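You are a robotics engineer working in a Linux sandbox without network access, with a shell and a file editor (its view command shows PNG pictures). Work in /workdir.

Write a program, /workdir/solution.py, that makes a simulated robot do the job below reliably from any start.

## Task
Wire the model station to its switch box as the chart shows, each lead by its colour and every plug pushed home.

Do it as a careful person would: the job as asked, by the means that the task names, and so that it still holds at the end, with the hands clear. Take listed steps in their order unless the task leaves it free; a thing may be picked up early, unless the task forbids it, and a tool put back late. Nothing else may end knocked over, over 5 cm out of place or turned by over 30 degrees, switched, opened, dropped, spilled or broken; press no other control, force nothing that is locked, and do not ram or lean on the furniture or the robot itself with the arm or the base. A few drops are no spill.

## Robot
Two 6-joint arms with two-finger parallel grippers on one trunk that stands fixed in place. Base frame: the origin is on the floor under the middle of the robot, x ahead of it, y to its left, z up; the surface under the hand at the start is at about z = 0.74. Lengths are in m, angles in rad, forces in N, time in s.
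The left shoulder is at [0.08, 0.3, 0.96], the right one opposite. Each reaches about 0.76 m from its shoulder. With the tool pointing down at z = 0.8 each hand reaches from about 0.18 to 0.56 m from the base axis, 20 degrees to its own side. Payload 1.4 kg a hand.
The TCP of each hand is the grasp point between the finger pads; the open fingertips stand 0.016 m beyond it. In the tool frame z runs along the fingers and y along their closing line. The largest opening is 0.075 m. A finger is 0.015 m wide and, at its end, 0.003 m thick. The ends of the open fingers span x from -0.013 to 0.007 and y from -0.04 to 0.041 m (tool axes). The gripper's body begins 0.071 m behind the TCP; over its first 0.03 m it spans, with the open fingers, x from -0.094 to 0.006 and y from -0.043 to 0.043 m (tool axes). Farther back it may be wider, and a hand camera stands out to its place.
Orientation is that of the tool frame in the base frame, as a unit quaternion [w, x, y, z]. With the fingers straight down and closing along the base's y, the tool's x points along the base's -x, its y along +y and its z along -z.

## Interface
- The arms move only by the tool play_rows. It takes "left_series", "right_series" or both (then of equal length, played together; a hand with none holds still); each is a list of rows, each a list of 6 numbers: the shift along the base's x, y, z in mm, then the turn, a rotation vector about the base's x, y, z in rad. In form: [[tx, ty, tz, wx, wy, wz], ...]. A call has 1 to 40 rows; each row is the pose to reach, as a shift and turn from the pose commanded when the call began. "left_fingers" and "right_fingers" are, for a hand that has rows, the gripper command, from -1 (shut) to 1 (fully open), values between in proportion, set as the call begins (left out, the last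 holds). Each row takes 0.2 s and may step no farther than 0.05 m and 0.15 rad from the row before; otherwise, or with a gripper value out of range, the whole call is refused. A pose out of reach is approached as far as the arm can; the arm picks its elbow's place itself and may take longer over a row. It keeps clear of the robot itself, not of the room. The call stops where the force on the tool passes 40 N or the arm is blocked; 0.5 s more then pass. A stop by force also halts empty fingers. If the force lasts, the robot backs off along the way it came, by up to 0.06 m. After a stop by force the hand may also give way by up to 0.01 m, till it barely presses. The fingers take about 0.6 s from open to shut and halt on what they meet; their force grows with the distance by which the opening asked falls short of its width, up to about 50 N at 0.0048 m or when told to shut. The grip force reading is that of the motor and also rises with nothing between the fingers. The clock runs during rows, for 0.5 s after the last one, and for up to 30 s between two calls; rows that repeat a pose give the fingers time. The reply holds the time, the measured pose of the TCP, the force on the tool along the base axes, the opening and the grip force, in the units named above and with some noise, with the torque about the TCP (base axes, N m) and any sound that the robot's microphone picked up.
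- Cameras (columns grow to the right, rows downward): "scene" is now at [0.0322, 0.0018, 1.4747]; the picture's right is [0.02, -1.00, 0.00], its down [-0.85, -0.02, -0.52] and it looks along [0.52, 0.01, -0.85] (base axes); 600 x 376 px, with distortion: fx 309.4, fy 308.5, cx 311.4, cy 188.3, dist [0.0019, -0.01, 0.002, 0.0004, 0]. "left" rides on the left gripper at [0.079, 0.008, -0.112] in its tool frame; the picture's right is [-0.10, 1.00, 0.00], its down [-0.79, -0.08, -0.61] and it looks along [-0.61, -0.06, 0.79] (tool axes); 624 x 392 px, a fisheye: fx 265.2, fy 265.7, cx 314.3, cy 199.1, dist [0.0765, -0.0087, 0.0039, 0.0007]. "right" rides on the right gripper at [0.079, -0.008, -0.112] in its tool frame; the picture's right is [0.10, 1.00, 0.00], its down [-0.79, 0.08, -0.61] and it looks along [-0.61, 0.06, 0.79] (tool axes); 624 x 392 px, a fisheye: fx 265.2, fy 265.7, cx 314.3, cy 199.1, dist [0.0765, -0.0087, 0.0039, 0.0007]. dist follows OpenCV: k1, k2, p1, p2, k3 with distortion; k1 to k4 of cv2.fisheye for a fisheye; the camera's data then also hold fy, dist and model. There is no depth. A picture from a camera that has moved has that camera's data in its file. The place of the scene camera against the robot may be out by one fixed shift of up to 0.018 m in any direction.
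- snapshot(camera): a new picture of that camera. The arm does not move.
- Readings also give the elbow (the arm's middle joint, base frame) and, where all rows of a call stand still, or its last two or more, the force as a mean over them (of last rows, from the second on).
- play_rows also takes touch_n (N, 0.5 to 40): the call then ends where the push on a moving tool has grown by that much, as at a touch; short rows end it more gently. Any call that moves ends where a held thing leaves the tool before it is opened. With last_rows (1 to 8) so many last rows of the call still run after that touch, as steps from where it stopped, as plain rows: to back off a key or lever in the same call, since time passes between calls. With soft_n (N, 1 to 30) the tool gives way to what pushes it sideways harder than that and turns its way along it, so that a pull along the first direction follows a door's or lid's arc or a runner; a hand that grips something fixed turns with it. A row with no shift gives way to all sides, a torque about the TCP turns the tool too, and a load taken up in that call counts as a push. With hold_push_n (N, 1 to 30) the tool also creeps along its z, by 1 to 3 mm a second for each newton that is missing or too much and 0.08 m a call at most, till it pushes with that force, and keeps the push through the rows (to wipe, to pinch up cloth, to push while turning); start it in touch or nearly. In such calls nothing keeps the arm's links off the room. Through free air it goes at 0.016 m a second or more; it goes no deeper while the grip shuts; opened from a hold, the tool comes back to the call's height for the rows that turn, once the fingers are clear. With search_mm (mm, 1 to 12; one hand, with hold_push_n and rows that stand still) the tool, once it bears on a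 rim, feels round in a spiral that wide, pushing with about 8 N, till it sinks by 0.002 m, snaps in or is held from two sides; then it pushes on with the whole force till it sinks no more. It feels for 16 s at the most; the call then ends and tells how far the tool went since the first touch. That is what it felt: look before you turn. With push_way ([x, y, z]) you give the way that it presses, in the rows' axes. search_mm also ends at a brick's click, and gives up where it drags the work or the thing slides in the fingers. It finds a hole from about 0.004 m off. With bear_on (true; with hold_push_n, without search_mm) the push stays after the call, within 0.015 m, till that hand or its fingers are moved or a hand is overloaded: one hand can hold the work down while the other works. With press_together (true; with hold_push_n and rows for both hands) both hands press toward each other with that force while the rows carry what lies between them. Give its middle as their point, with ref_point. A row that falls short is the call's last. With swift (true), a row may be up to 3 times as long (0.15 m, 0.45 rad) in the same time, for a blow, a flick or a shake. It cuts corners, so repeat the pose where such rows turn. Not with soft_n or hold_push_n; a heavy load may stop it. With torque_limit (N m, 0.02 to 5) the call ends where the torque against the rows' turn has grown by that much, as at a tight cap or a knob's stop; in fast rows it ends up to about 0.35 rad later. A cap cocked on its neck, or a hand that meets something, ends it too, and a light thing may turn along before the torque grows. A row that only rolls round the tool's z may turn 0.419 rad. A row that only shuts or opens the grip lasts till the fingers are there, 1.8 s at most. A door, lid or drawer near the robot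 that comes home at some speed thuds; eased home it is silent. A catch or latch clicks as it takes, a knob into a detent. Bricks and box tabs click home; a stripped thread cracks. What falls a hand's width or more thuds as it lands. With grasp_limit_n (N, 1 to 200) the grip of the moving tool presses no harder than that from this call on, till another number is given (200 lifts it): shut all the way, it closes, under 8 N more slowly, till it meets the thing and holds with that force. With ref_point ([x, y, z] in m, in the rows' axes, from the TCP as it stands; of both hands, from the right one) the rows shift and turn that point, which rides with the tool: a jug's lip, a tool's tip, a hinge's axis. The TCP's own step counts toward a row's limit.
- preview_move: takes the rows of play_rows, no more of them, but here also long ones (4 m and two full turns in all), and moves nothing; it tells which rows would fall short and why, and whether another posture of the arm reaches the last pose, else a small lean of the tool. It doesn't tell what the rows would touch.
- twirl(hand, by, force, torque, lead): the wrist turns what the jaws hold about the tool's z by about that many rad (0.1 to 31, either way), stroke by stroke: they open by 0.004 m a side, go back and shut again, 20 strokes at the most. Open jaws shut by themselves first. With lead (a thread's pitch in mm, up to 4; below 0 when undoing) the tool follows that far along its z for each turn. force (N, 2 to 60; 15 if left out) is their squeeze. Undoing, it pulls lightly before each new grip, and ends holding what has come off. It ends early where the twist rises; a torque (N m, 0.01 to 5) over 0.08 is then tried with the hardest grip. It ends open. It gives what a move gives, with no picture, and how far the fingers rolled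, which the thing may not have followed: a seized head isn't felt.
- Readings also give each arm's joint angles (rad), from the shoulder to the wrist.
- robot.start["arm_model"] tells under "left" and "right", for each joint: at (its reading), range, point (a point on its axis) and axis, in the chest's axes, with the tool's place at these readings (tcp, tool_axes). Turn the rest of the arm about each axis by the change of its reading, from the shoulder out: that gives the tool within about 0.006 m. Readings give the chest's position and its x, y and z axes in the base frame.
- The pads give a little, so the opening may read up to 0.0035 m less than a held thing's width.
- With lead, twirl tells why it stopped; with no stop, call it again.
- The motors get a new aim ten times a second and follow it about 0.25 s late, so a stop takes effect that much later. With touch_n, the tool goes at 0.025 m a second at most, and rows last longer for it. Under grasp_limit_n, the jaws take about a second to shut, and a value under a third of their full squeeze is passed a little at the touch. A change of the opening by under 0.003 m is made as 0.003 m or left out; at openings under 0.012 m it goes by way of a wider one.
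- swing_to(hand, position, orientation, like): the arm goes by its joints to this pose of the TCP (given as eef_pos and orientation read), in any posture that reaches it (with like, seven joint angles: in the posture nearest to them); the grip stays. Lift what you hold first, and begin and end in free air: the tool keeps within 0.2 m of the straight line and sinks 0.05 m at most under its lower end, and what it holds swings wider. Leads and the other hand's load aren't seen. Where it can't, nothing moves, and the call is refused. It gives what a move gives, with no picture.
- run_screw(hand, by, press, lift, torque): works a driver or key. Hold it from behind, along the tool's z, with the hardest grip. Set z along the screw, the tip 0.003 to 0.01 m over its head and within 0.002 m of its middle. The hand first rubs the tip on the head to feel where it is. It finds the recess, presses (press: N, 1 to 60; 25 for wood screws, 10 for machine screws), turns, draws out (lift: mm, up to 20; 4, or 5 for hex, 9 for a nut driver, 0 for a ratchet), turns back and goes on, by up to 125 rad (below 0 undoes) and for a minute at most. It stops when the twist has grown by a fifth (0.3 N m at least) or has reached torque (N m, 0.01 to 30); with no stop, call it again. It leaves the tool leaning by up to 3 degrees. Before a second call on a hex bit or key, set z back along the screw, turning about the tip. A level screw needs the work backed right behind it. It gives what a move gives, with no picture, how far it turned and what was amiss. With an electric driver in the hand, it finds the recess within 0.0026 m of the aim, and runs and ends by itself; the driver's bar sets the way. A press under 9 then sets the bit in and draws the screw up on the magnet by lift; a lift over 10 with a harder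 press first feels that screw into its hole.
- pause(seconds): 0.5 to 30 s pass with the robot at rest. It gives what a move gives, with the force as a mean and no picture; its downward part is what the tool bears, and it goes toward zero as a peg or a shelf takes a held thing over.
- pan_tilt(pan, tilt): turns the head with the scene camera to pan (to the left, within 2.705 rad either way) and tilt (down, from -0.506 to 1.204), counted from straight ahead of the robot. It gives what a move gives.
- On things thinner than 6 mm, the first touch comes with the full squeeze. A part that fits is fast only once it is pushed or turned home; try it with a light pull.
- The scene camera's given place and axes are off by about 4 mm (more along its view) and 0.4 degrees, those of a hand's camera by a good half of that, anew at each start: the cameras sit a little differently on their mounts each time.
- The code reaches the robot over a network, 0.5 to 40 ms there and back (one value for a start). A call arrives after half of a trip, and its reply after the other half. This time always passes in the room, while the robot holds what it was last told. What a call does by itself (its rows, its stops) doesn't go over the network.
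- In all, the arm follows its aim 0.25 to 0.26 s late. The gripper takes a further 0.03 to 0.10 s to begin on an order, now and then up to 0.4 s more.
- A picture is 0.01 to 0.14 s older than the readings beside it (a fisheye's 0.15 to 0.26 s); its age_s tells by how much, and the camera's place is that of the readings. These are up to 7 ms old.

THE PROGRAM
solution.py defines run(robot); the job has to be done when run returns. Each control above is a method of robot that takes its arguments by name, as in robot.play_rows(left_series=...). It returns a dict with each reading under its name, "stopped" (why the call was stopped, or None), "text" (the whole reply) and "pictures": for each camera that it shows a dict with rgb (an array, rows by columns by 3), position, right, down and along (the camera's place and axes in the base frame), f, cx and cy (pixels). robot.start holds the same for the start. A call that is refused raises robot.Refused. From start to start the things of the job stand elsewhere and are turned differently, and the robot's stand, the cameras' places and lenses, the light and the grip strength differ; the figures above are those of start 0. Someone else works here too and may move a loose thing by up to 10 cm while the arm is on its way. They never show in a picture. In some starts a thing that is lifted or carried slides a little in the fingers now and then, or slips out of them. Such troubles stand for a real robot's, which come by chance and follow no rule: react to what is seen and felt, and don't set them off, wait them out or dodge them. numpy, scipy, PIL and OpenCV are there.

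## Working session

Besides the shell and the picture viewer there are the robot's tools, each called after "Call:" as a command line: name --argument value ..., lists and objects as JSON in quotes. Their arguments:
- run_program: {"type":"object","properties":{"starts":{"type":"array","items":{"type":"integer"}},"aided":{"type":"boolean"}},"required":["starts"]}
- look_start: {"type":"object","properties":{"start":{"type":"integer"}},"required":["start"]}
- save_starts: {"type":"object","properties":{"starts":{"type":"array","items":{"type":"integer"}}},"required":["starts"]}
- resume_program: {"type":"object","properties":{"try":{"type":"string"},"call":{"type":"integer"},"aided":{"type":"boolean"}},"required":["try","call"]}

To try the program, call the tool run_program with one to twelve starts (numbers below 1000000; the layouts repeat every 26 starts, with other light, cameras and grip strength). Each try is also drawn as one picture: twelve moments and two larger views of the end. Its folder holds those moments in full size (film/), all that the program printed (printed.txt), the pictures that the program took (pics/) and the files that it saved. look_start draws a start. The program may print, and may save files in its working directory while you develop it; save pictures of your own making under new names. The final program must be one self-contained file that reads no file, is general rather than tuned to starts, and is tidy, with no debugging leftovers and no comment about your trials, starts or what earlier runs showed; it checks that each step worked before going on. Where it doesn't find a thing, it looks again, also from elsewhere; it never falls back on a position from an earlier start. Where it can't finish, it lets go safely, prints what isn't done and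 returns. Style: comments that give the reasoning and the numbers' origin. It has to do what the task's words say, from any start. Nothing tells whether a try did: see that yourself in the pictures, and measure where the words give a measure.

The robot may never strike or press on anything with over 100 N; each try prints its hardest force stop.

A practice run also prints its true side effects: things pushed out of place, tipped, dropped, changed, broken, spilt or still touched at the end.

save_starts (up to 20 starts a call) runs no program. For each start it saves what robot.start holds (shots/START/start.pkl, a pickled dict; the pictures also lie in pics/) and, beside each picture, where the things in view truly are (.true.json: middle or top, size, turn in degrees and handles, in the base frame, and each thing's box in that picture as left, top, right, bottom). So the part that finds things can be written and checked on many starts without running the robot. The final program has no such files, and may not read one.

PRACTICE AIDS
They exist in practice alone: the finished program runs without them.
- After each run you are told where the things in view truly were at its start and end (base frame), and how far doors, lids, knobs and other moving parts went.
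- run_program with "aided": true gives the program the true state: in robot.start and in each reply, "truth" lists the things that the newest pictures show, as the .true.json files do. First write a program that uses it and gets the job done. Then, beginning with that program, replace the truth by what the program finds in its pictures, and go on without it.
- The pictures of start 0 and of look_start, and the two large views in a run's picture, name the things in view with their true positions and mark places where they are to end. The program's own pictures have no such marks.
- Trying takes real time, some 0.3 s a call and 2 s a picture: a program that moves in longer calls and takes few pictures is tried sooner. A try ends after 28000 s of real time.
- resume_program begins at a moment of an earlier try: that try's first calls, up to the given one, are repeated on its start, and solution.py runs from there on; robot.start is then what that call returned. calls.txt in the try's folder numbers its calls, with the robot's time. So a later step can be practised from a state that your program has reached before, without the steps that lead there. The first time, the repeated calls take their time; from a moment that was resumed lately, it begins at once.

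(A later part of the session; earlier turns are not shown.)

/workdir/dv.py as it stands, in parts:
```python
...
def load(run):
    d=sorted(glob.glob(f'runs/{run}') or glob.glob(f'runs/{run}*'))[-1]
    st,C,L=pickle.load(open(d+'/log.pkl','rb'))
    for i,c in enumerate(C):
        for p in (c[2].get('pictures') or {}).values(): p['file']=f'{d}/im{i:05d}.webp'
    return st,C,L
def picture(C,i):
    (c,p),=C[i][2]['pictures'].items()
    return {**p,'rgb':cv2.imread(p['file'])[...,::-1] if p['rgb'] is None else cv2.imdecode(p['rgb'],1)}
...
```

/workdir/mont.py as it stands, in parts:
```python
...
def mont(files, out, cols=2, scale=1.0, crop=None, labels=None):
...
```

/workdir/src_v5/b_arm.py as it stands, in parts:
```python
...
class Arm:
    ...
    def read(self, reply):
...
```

View /workdir/v/a.png

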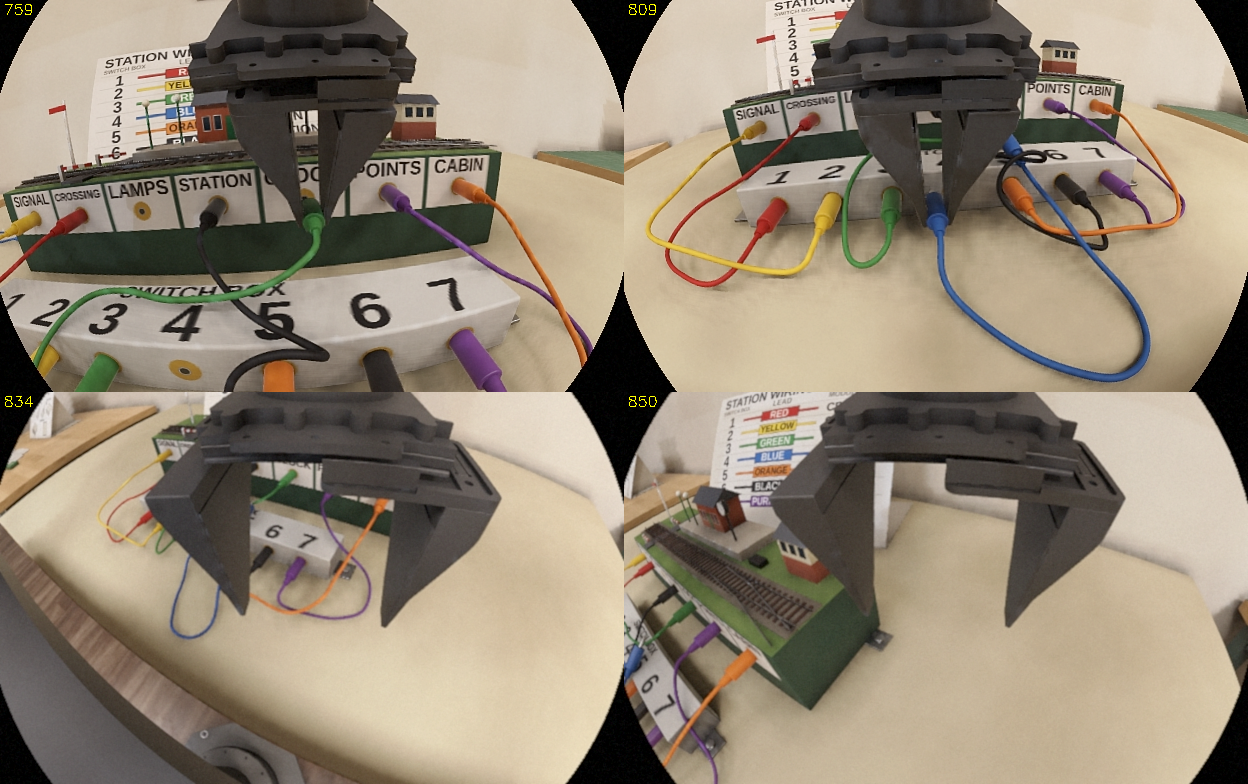

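```bash
cd /workdir && for s in 54 60 68 71 73 27 31 32 33 35 37 38; do echo == $s; grep -E "^[0-9]+ (grip|bed) \(black" runs/020_start$s/dev.txt | cut -c1-125 | sed 's/black right body//; s/0\.7460//' | head -12; done; cat > t80.py <<'E'
# picture at a given insertion (nose note) for many runs: t80.py colour end RUN...
from dv import *
import re
ims=[];labs=[]
for run in sys.argv[3:]:
    st,C,L=load(run); T=open(glob.glob(f'runs/{run}*')[0]+'/dev.txt').read().split('\n'); on=False
    for l in T:
        if ' grip (' in l: on=f'({sys.argv[1]} {sys.argv[2]})' in l
        if on and re.match(r'\d+ nose',l):
            ims.append(picture(C,int(l.split()[0])-1)['rgb'][::-1,::-1,::-1][110:,90:550].copy()); labs.append(run[-2:]+':'+l.split()[0]); break
mont(ims,'v/a.png',3,1,labels=labs)
E
python t80.py orange 0 $(for s in 54 60 68 71 73 27 31 32 33 35 37 38; do echo 020_start$s; done)
```

```text
== 54
118 bed (black 0) ([0.4658 -0.1547 ] 74.04) 0.1171
238 grip (black 0)  0.008 [35.0 0.0 0.0] True [0.4308 -0.1842 ] -11 (0 0 0 0 12 12) hoist
251 bed (black 1) ([0.4788 -0.1753 ] -37.78) 0.09831
295 grip (black 1)  0.008 [35.0 0.0 0.0] True [0.4607 -0.1623 ] -30 (0 0 0 0 0 0) 
== 60
173 grip (black 0)  0.008 [0.0000 0.0000 0.0000] True [0.3147 -0.3739 ] 78 (0 0 0 0 0 0) 
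227 grip (black 1)  0.008 [35.0 0.0 0.0] True [0.3185 -0.3430 ] -52 (0 0 0 0 0 0) 
== 68
185 grip (black 0)  0.008 [0.0000 0.0000 0.0000] True [0.3201 -0.2786 ] 83 (0 0 0 0 0 0) 
239 grip (black 1)  0.008 [35.0 0.0 0.0] True [0.3265 -0.2400 0.7459] -53 (0 0 0 0 0 0) 
== 71
206 grip (black 0)  0.008 [-7.0 0.0 0.0] True [0.3204 -0.3527 ] 92 (0 0 0 0 0 0) 
269 grip (black 1)  0.008 [35.0 0.0 0.0] True [0.3283 -0.3349 ] -41 (0 0 0 0 0 0) 
== 73
216 grip (black 0)  0.008 [35.0 0.0 0.0] True [0.4548 -0.1635 ] 112 (0 0 0 0 0 0) 
269 grip (black 1) black left body 0.008 [35.0 0.0 0.0] True [0.4826 -0.1446 ] -31 (0 0 0 0 0 0) 
== 27
184 grip (black 0)  0.008 [35.0 0.0 0.0] True [0.3827 -0.2584 ] 50 (0 0 0 0 0 0) 
237 grip (black 1)  0.008 [35.0 0.0 0.0] True [0.4207 -0.2751 ] -32 (0 0 0 0 0 0) 
== 31
194 grip (black 0)  0.008 [15.0 0.0 0.0] True [0.3761 -0.2697 ] 110 (0 0 0 0 0 0) 
251 grip (black 1)  0.008 [35.0 0.0 0.0] True [0.3858 -0.2359 ] -48 (0 0 0 0 0 0) 
== 32
169 grip (black 0)  0.008 [25.0 0.0 0.0] True [0.3855 -0.3314 ] 81 (0 0 0 0 0 0) hoist
182 bed (black 1) ([0.3917 -0.3019 ] -41.65) 0.1046
224 grip (black 1)  0.008 [35.0 0.0 0.0] True [0.3915 -0.3163 ] -27 (0 0 0 0 0 0) 
== 33
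160 grip (black 0)  0.008 [35.0 0.0 0.0] True [0.4171 -0.2427 ] 91 (0 0 0 0 0 0) 
214 grip (black 1)  0.008 [35.0 0.0 0.0] True [0.4399 -0.2365 ] -15 (0 0 0 0 0 0) 
== 35
180 grip (black 0)  0.008 [25.0 0.0 0.0] True [0.2976 -0.2519 ] 96 (0 0 12 12 0 0) hoist
193 bed (black 1) ([0.3487 -0.2797 ] -51.58) 0.1594
237 grip (black 1)  0.008 [35.0 0.0 0.0] True [0.3588 -0.2771 ] -54 (0 0 0 0 0 0) 
== 37
70 bed (black 0) ([0.3590 -0.2641 ] 68.08) 0.1179
194 grip (black 0)  0.008 [35.0 0.0 0.0] True [0.3575 -0.2632 ] 63 (0 0 0 0 0 0) 
244 grip (black 1)  0.008 [35.0 0.0 0.0] True [0.4118 -0.2457 ] -14 (0 0 0 0 0 0) 
== 38
98 bed (black 0) ([0.3245 -0.2529 ] 122) 1.042
257 grip (black 0)  0.008 [15.0 0.0 0.0] True [0.2649 -0.2344 ] 112 (0 0 0 0 0 0) hoist
270 bed (black 1) ([0.3022 -0.2622 ] -59.3) 0.06025
312 grip (black 1)  0.008 [35.0 0.0 0.0] True [0.3147 -0.2640 ] -49 (0 0 0 0 0 0) 
```

View /workdir/v/a.png

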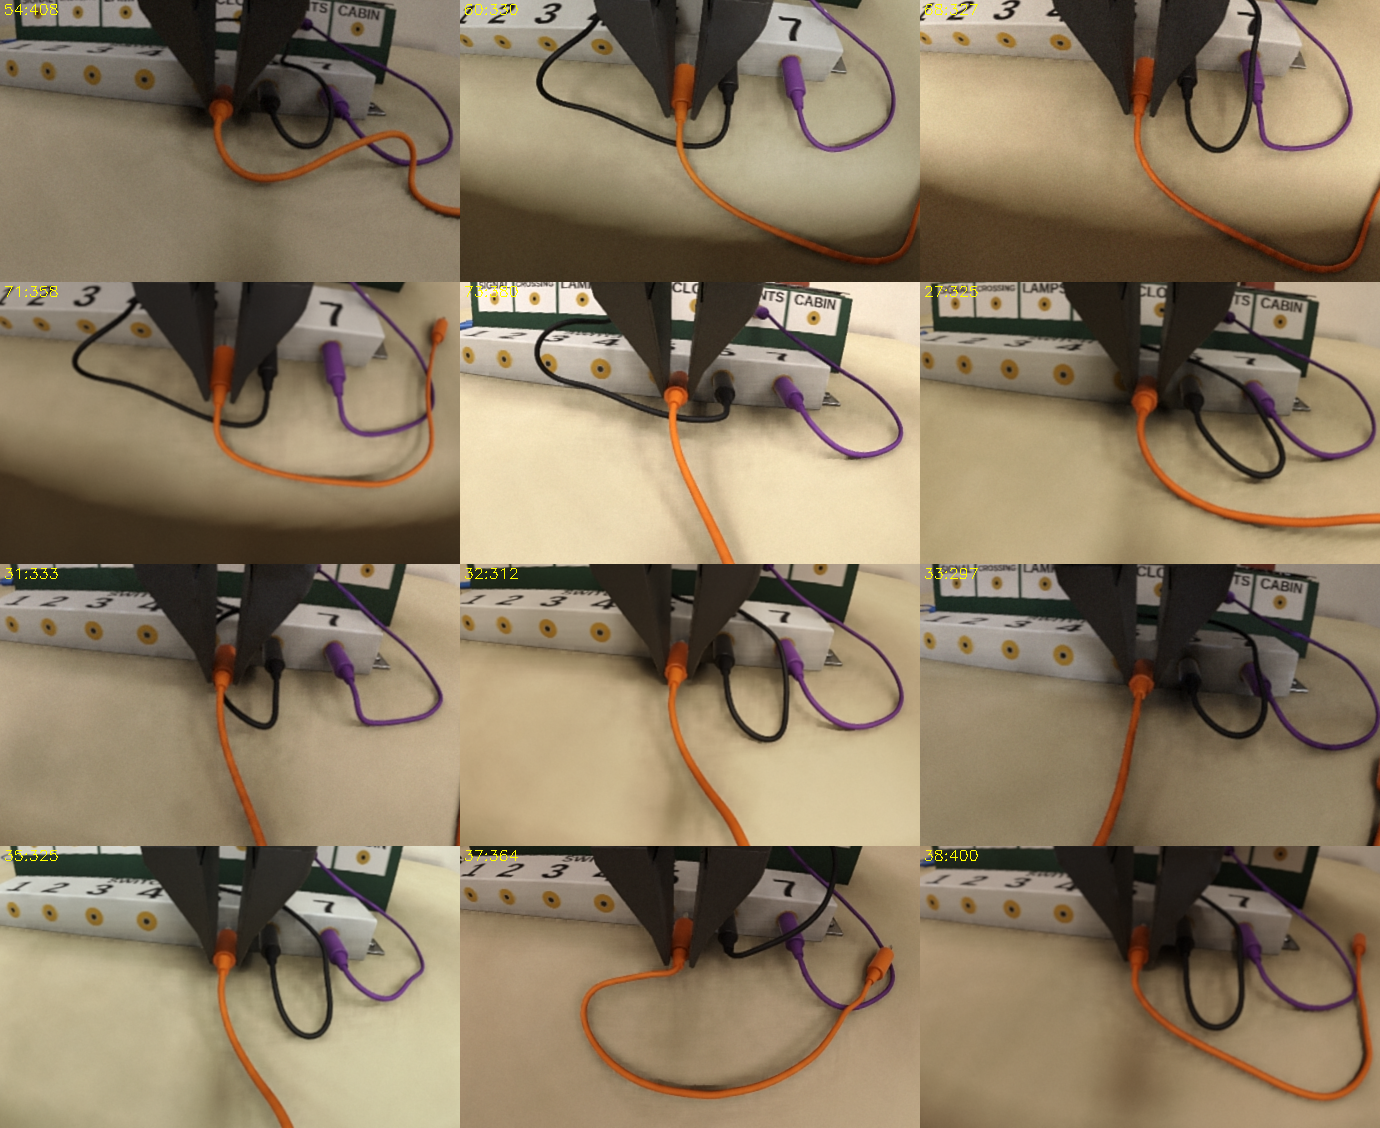

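```bash
cd /workdir && wc -l src/* && cat b.sh && cat sub.py
```

```text
   112 src/a_geom.py
   324 src/b_arm.py
   279 src/c_rig.py
    51 src/cam.py
   237 src/d_plug.py
   949 src/e_job.py
    40 src/exp1.py
    34 src/exp2.py
    14 src/exp3.py
    23 src/exp4.py
    20 src/exp5.py
    25 src/exp6.py
    17 src/exp7.py
    54 src/kin.py
   105 src/units.py
   111 src/x1.py
    59 src/x2.py
    23 src/x3.py
    24 src/y_dev.py
     5 src/y_dev0.py
    37 src/z_rec.py
  2543 total
#!/bin/bash
./build.sh src/e_job.py "$@" src/y_dev.py src/z_rec.py
def sub(path, pairs):
    s=open(path).read()
    for a,b in pairs:
        assert s.count(a)==1,(path,a,s.count(a))
        s=s.replace(a,b)
    open(path,'w').write(s)
def method(path, name, text, indent="    "):
    """replace def name (up to next def/class/section at same or lower indent) by text"""
    import re
    s=open(path).read()
    m=list(re.finditer(rf"^{indent}def {name}\(.*?(?=^(?:{indent})?(?:def |class |@|# -----)|\Z)", s, re.S|re.M))
    assert len(m)==1,(name,len(m))
    old=m[0].group(0); tail=old[len(old.rstrip("\n")):]
    open(path,'w').write(s[:m[0].start()]+(text.strip("\n")+tail if text else "")+s[m[0].end():])
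```

```bash
cd /workdir && cat src/a_geom.py src/b_arm.py
```

```text
import re

import cv2
import numpy as np
from scipy.spatial.transform import Rotation

TABLE = 0.74
UP = np.array([0.0, 0.0, 1.0])
rad = np.radians


# ---------------------------------------------------------------- geometry

def unit(v):
    v = np.asarray(v, float)
    return v / np.linalg.norm(v, axis=-1, keepdims=True)


def rotm(vector):
    return cv2.Rodrigues(np.array(vector, float).reshape(3, 1))[0]


def rotv(matrix):
    return cv2.Rodrigues(np.array(matrix, float))[0].ravel()


def squared_up(columns):
    """The rotation nearest to three rounded axes."""
    u, _, vt = np.linalg.svd(np.array(columns, float).T)
    return u @ vt


def wrap(angle):
    return (angle + np.pi) % (2 * np.pi) - np.pi


def heading(yaw, pitch=0.0):
    yaw, pitch = np.broadcast_arrays(yaw, pitch)
    return np.stack([np.cos(yaw) * np.cos(pitch), np.sin(yaw) * np.cos(pitch), np.sin(pitch)], -1)


def tool_axes(yaw, tilt, lean=0.0):
    """Fingers down, tilted toward the heading yaw and then leant about that heading."""
    return rotm([0, 0, yaw]) @ rotm([lean, 0, 0]) @ rotm([0, -tilt, 0]) @ np.diag([-1.0, 1.0, -1.0])


def lattice(origin, across, down, nx, ny):
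    return origin + np.arange(nx)[None, :, None] * across + np.arange(ny)[:, None, None] * down


def vertex(three):
    """Offset of a parabola's top from the middle one of three samples."""
    bend = 2 * three[1] - three[0] - three[2]
    return 0.5 * (three[2] - three[0]) / bend if bend > 1e-9 else 0.0


class View:
    """A picture with its camera model; p and R are the camera's place and axes."""

    def __init__(self, picture):
        self.rgb = np.asarray(picture["rgb"], np.float32)
        # Red and blue are enough to tell gold, white, green and black apart.
        self.tone = np.ascontiguousarray(self.rgb[..., ::2])
        self.given_p = np.array(picture["position"], float)
        self.given_R = squared_up([picture["right"], picture["down"], picture["along"]])
        self.p, self.R = self.given_p, self.given_R
        self.f = np.array([picture["f"], picture.get("fy", picture["f"])])
        self.c = np.array([picture["cx"], picture["cy"]])
        self.k = np.array(picture.get("dist", np.zeros(5)), float)
        self.fisheye = picture.get("model") == "fisheye"
        self.free = np.ones(self.rgb.shape[:2], np.uint8)  # pixels that the robot does not cover
        if self.fisheye:
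            rows, cols = np.indices(self.free.shape)
            self.free[np.hypot(cols - self.c[0], rows - self.c[1]) > 1.19 * self.f[0]] = 0  # black beyond the lens
        self.maps = {}

    def project(self, points):
        x, y, z = np.moveaxis((np.asarray(points, float) - self.p) @ self.R, -1, 0)
        k = self.k
        if self.fisheye:
            r = np.hypot(x, y) + 1e-12
            t = np.minimum(np.arctan2(r, z), 1.6)
            t2 = t * t
            s = t * (1 + t2 * (k[0] + t2 * (k[1] + t2 * (k[2] + t2 * k[3])))) / r
            return np.stack([x * s, y * s], -1) * self.f + self.c
        z = np.maximum(z, 0.6 * np.hypot(x, y) + 1e-9)  # the lens model folds back far outside the picture
        x, y = x / z, y / z
        r2 = x * x + y * y
        s = 1 + r2 * (k[0] + r2 * (k[1] + r2 * k[4]))
        return np.stack([x * s + 2 * k[2] * x * y + k[3] * (r2 + 2 * x * x),
                         y * s + k[2] * (r2 + 2 * y * y) + 2 * k[3] * x * y], -1) * self.f + self.c

    @staticmethod
    def pick(image, uv):
        uv = np.asarray(uv, np.float32)
        grid = uv.reshape(-1, uv.shape[-2] if uv.ndim > 2 else 1, 2)
        values = cv2.remap(image, grid, None, cv2.INTER_LINEAR)
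        return values.reshape(uv.shape[:-1] + image.shape[2:])

    def sample(self, image, points):
        return self.pick(image, self.project(points))

    def sees(self, points):
        return self.sample(self.free, points) > 0

    def cover(self, corners, margin):
        """Marks the outline of a convex solid, grown by margin pixels, as hidden."""
        hull = cv2.convexHull(np.round(self.project(corners)).astype(np.int32))
        cv2.fillConvexPoly(self.free, hull, 0)
        if margin:
            cv2.polylines(self.free, [hull], True, 0, 2 * margin)


# ---------------------------------------------------------------- arms

JOINTS = [0, 1, 3, 4, 5, 6]  # the model's third joint is a dummy
# N m/rad: the slope of the torque reading over the lag behind the command, pressing on a fixed thing.
STIFFNESS = np.array([80.0, 80.0, 80.0, 10.0, 10.0, 10.0])
# rad per N m that the joints bend beyond their motors: what the readings move while a plug stands in its socket.
BENDING = np.array([0.0018, 0.0004, 0.0003, 0.004, 0.004, 0.0])
# Corners of one finger in the tool frame: x, thickness, z (measured in side views).
FINGER = np.array([[0.0065, 0.002, 0.015], [-0.004, 0.002, 0.015], [0.007, 0.007, -0.008],
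                   [-0.024, 0.007, -0.008], [0.008, 0.030, -0.058], [-0.068, 0.030, -0.058]])
# Points all over its side, so close that no corner of the rig can poke between them.
SKIN = np.vstack([np.linspace(np.linspace(*FINGER[k:k + 2], 7), np.linspace(*FINGER[k + 2:k + 4], 7), rows).reshape(-1, 3)
                  for k, rows in ((0, 2), (2, 7))])
# The gripper's body, and last the hand's camera and its bracket, which count as balls of 30 mm radius.
HAND = np.array([[x, y, z] for x in np.linspace(-0.094, 0.006, 6) for y in (-0.043, 0, 0.043) for z in (-0.071, -0.11)]
                + [[0.079, 0, -0.112], [0.04, 0, -0.12]])


class Setback(Exception):
    """A step did not work; the job goes on by looking again."""


class Chain:
    """Kinematics of one arm."""

    def __init__(self, model, chest):
        self.at = np.array(model["at"])[JOINTS]
        self.low, self.high = np.array(model["range"])[JOINTS].T
        self.points = np.array(model["point"])[JOINTS] + chest
        self.axes = unit(np.array(model["axis"])[JOINTS])
        self.tcp = np.array(model["tcp"]) + chest
        self.tool = squared_up(model["tool_axes"])
        self.hand = np.linalg.norm(self.tcp - self.points[3])  # from the wrist to the TCP

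    def frames(self, q):
        """The tool's place and axes, and a point on and the direction of each joint's axis."""
        R, t, points, axes = np.eye(3), np.zeros(3), [], []
        for point, axis, angle in zip(self.points, self.axes, q - self.at):
            points.append(R @ point + t)
            axes.append(R @ axis)
            R = R @ rotm(axis * angle)
            t = points[-1] - R @ point
        return R @ self.tcp + t, R @ self.tool, np.array(points), np.array(axes)

    def pose(self, q):
        return self.frames(q)[:2]

    def jacobian(self, q, at):
        _, _, points, axes = self.frames(q)
        return np.vstack([np.cross(axes, at - points).T, axes.T])

    def weight_torques(self, q):
        """Gravity's torque on each joint, for a rough guess of the links' masses (kg)."""
        p, R, points, axes = self.frames(q)
        links = [(1.0, points[1:3].mean(0)), (0.9, points[2:4].mean(0)), (0.4, points[3:5].mean(0)),
                 (0.4, points[5]), (0.7, p - 0.12 * R[:, 2])]
        torques = np.zeros(6)
        for n, (mass, middle) in enumerate(links, 2):
            torques[:n] += (np.cross(middle - points[:n], -9.8 * mass * UP) * axes[:n]).sum(1)
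        return torques

    def solve(self, p, R, q=None):
        """Joint angles for a tool pose, elbow up, whatever the joints' limits; None if out of reach."""
        if np.linalg.norm(p - self.hand * R[:, 2] - self.points[0]) > 0.6:  # far beyond upper arm and forearm
            return None
        if q is None:
            swing = np.arctan2(*(p - self.hand * R[:, 2] - self.points[0])[1::-1])
            roll = wrap(np.arctan2(-R[0, 1], R[1, 1]) - swing)
            q = np.array([swing * self.axes[0, 2], 0.6, 1.4, 0.6, 1.57, -roll * self.axes[0, 2]])
        for _ in range(25):
            at, turned, points, axes = self.frames(q)
            miss = np.r_[p - at, 0.2 * rotv(R @ turned.T)]  # 0.2 m, the hand's length, weighs turn against shift
            if np.abs(miss).max() < 3e-5:
                return q
            J = np.vstack([np.cross(axes, at - points).T, 0.2 * axes.T])
            step = np.linalg.solve(J.T @ J + 2e-5 * np.eye(6), J.T @ miss)
            q = q + step * min(1.0, 0.5 / np.abs(step).max())
            q[2] = max(q[2], 0.05)
        return None

    def room(self, q):
        """rad left to the nearest joint limit; an elbow under 0.3 rad counts as stretched out."""
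        return min((q - self.low).min(), (self.high - q).min(), q[2] - 0.3)


class Arm:
    """Moves one arm in terms of where its hand truly is."""

    # Unknowns per arm and their spread: joint zeros (rad), sag (rad per N m), camera mount (m, rad).
    MEAN = np.r_[np.zeros(6), 0, 0.002, 0, 0.009, 0.006, 0, np.zeros(6)]
    SPREAD = np.r_[[0.03] * 6, 1e-5, 0.002, 0.002, 0.01, 0.01, 0.01, [0.0025] * 3, [0.004] * 3]

    def __init__(self, robot, side):
        self.robot, self.side = robot, side
        self.sign = 1 if side == "left" else -1
        self.chain = Chain(robot.start["arm_model"][side], np.array(robot.start["chest position"]))
        self.errors = self.MEAN.copy()
        self.rest = (np.zeros(3), np.eye(3))  # what the newest picture showed beyond the model
        self.read(robot.start)
        self.command = self.q.copy()
        self.lead = np.zeros(6)  # by which the command makes up for friction
        self.bend = np.zeros(6)  # of the joints under the present push
        self.sounds, self.shut, self.still = "", False, True
        self.adrift = False  # after a stop, the pose from which the robot counts its rows is only roughly known

    def read(self, reply):
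        R = Rotation.from_quat(np.roll(reply[self.side + "_orientation"], -1)).as_matrix()
        # The pose reads finer than the joint angles do.
        rough = np.array(reply[self.side + "_joint angles"])[JOINTS]
        fine = self.chain.solve(np.array(reply[self.side + "_eef_pos"]), R, rough)
        self.q = rough if fine is None else fine
        self.gap = reply[self.side + "_finger_gap"]
        self.force = np.array(reply[self.side + "_force"])
        self.reply = reply

    def offsets(self, q):
        return self.errors[:6] + self.errors[6:12] * self.chain.weight_torques(q)

    def pose(self, q=None):
        q = self.q - self.bend if q is None else q
        p, R = self.chain.pose(q + self.offsets(q))
        shift, turn = self.rest
        return turn @ p + shift, turn @ R

    def angles(self, p, R, near=None):
        """Motor angles that truly bring the tool to this pose, or None."""
        shift, turn = self.rest
        q = self.chain.solve(turn.T @ (p - shift), turn.T @ R, near)
        return None if q is None else q - self.offsets(q - self.errors[:6])

    def hull(self, pose, gap):
        """Points on the hand, the fingers' first, and how far it reaches around each."""
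        p, R = pose
        points = np.vstack(self.fingers(pose, gap, SKIN) + [HAND @ R.T + p])
        return points, np.r_[np.zeros(len(points) - 2), 0.03, 0.03]

    def spare(self, q, gap=0.028):
        """How far the hand stays off the robot's own body, both truly and by the readings, which the robot goes by.

        The plate and the shoulders on it are as large as preview_move takes them to be.
        """
        points, radii = map(np.concatenate, zip(self.hull(self.chain.pose(q), gap), self.hull(self.pose(q), gap)))
        x, y, z = points.T
        plate = np.linalg.norm(np.maximum([x - 0.16, np.abs(y) - 0.41, z - 0.848], 0), axis=0)
        shoulder = np.linalg.norm(np.maximum([np.hypot(x - 0.06, np.abs(y) - 0.3) - 0.06, z - 1.0], 0), axis=0)
        return (np.minimum(plate, shoulder) - radii).min()

    def room(self, p, R, gap=0.028):
        """rad left to the joints' limits, with 0.1 m of room to the robot's body counted as one; -1 out of reach."""
        q = self.angles(p, R)
        return -1.0 if q is None else min(self.chain.room(q), self.spare(q, gap) / 0.1)

    def torques(self, q, force, at):
        """What the joints must give for the hand to exert just this force at a point."""
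        return self.chain.jacobian(q, at)[:3].T @ force

    def play(self, commands, opening=None, step=0.04, hold=1, **options):
        """Runs the joints through these commands, step m a row at most. False if the robot stopped it."""
        path, last = [], self.command
        for q in commands:
            n = 1
            while True:
                qs = [last + (q - last) * k / n for k in range(n + 1)]
                poses = [self.chain.pose(x) for x in qs]
                # 0.13 rad leaves a margin to the 0.15 rad that a row may turn.
                excess = max(max(np.linalg.norm(b[0] - a[0]) / step, np.linalg.norm(rotv(b[1] @ a[1].T)) / 0.13)
                             for a, b in zip(poses, poses[1:]))
                if excess <= 1:
                    break
                n = int(np.ceil(n * excess))
            path += list(zip(qs[1:], poses[1:]))
            last = q
        path += path[-1:] * hold
        self.still = hold >= 2
        if opening is not None:
            self.shut = opening == 0
            options[self.side + "_fingers"] = float(np.clip(2 * opening / 0.075 - 1, -1, 1))
        while path:
            p0, R0 = self.chain.pose(self.command)
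            # Rotation vectors stay unambiguous while a call turns by well under half a turn.
            count = next((k for k, (_, (_, R)) in enumerate(path[:40]) if np.trace(R @ R0.T) < -0.5), 40)
            rows = [np.r_[1000 * (p - p0), rotv(R @ R0.T)].round(5).tolist() for _, (p, R) in path[:count]]
            self.read(self.robot.play_rows(**{self.side + "_series": rows}, **options))
            self.sounds += "".join(self.reply["text"].partition("heard")[2].splitlines()[:1])
            TRACE(self, path[len(rows) - 1][0])
            done = len(rows)
            if self.reply["stopped"] or "out of reach" in self.reply["text"]:
                self.adrift = True
                # A row that the robot reaches only with a small lean of the tool ends the call, but counts as played.
                short = re.search(r"\(row (\d+):.*short by ([\d.]+) m and ([\d.]+) rad", self.reply["text"])
                if self.reply["stopped"] or not short or float(short[2]) > 0.003 or float(short[3]) > 0.1:
                    self.command, self.bend = self.q.copy(), np.zeros(6)
                    return False
                done = int(short[1])
            self.command, path = path[done - 1][0], path[done:]
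        return True

    def swing(self, p, R):
        """The one move that takes a whole pose and not a shift, after which the command is known again."""
        q, like = self.near(p, R), np.zeros(7)
        like[JOINTS] = q
        p, R = self.chain.pose(q)
        self.read(self.robot.swing_to(hand=self.side, position=p.tolist(), like=like.tolist(),
                                      orientation=np.roll(Rotation.from_matrix(R).as_quat(), 1).tolist()))
        self.adrift = bool(self.reply["stopped"])
        self.command = self.q.copy() if self.adrift else q

    def move(self, commands, **options):
        """A move through free air, which nothing should stop or hold back."""
        self.bend = np.zeros(6)
        if not self.play(commands, **options):
            raise Setback("the arm was stopped")
        self.lead = np.clip(0.7 * (self.command - self.q), -0.02, 0.02)

    def lag(self):
        return np.linalg.norm(self.chain.pose(self.command)[0] - self.chain.pose(self.q)[0])

    def grip(self, opening):
        for _ in range(2):  # a stop by force halts the fingers too
            if self.play([self.command], opening=opening, hold=5):  # 1.2 s: the fingers may begin 0.5 s late
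                break

    def path(self, poses):
        """Commands that lead through tool poses on straight lines."""
        p0, R0 = self.pose()
        q, commands = self.q, []
        for p, R in poses:
            end = self.angles(p, R)
            if end is None:
                raise Setback("out of reach")
            n = int(np.ceil(np.linalg.norm(p - p0) / 0.04))
            start, turn = q, rotv(R @ R0.T)
            for k in np.arange(1, n) / n:
                # The turn follows the joints, so that the wrist goes round the way it can.
                between = start + (end - start) * k
                q = self.angles(p0 + (p - p0) * k, self.pose(between)[1], between)
                commands.append(between if q is None or self.chain.room(q) < 0 else q)
            commands.append(end)
            q, p0, R0 = end, p, R
        return commands

    def go(self, poses, **options):
        self.move(self.path(poses), **options)

    def near(self, p, R):
        q = self.angles(p, R, self.q)
        if q is None:
            raise Setback("out of reach")
        return q

    def step(self, p, R):
        """A small move. Friction stops the joints short, so the command learns to lead by most of what is missed."""
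        goal, lead = self.near(p, R), self.lead
        self.move([goal + lead], step=0.012)
        self.lead = np.clip(lead + 0.7 * (goal - self.q), -0.02, 0.02)

    def settle(self, p, R, within=0.0008):
        for _ in range(5):
            self.step(p, R)
            if np.linalg.norm(self.pose()[0] - p) < within:
                break

    def press(self, poses, force, at, step=0.008):
        """Exerts a force, acting at the tool's point at, in poses that are already in touch.

        Commanding the tool deeper would fold the soft wrist; each joint is given just its own share instead.
        """
        commands = []
        for p, R in poses:
            q = self.near(p, R)
            torques = self.torques(q, force, p + R @ at)
            self.bend = BENDING * torques
            commands.append(q + self.lead + torques / STIFFNESS + self.bend)
        return self.play(commands, step=step, hold=2)

    def strength(self, q, way, at):
        """The hardest push in N, up to 30. An arm counts as blocked once it lags by 0.2 m, or its wrist by 0.5 rad."""
        give = self.torques(q, way, at) * (1 / STIFFNESS + BENDING)
        here = self.chain.pose(q)[0]
        return next((force for force in range(30, 0, -1)
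                     if self.chain.room(q + force * give) > 0.03 and np.abs(force * give).max() < 0.42
                     and np.linalg.norm(self.chain.pose(q + force * give)[0] - here) < 0.17), 0)

    def fingers(self, pose=None, gap=None, shape=FINGER):
        """Points on the inner and outer sides of both fingers, in the base frame."""
        p, R = pose or self.pose()
        half = (self.gap if gap is None else gap) / 2
        points = np.vstack([shape * [1, 0, 1], shape]) + [0, half, 0]
        return [(points * [1, s, 1]) @ R.T + p for s in (1, -1)]

    def place(self, view):
        """Puts a picture's camera where the model of the arm's errors says it is."""
        p0, R0 = self.chain.pose(self.q)
        p, R = self.pose()
        view.p = p + R @ (R0.T @ (view.given_p - p0) + self.errors[12:15])
        view.R = R @ rotm(self.errors[15:]) @ R0.T @ view.given_R

    def pin(self, view):
        """The reverse: takes the hand to be where a tracked picture says."""
        p, R = view.p, view.R
        self.rest = (np.zeros(3), np.eye(3))
        self.place(view)
        turn = R @ view.R.T
        self.rest = (p - turn @ view.p, turn)
        view.p, view.R = p, R

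    def sensitivity(self, view):
        """Shift and turn of the camera for a change in each unknown."""
        J = self.chain.jacobian(self.q + self.offsets(self.q), view.p)
        return np.hstack([J, J * self.chain.weight_torques(self.q), np.kron(np.eye(2), self.pose()[1])])

    def snapshot(self):
        if not self.still:  # the arm trails by 0.26 s, and a picture is up to 0.26 s older than the readings
            self.play([self.command], hold=2)
        view = View(self.robot.snapshot(camera=self.side)["pictures"][self.side])
        self.place(view)
        for finger in self.fingers():
            view.cover(finger, 2)
        # The gripper's body fills the middle of the picture's bottom.
        rows, cols = view.free.shape
        view.free[int(0.74 * rows):, int(0.2 * cols):int(0.8 * cols)] = 0
        return view
```

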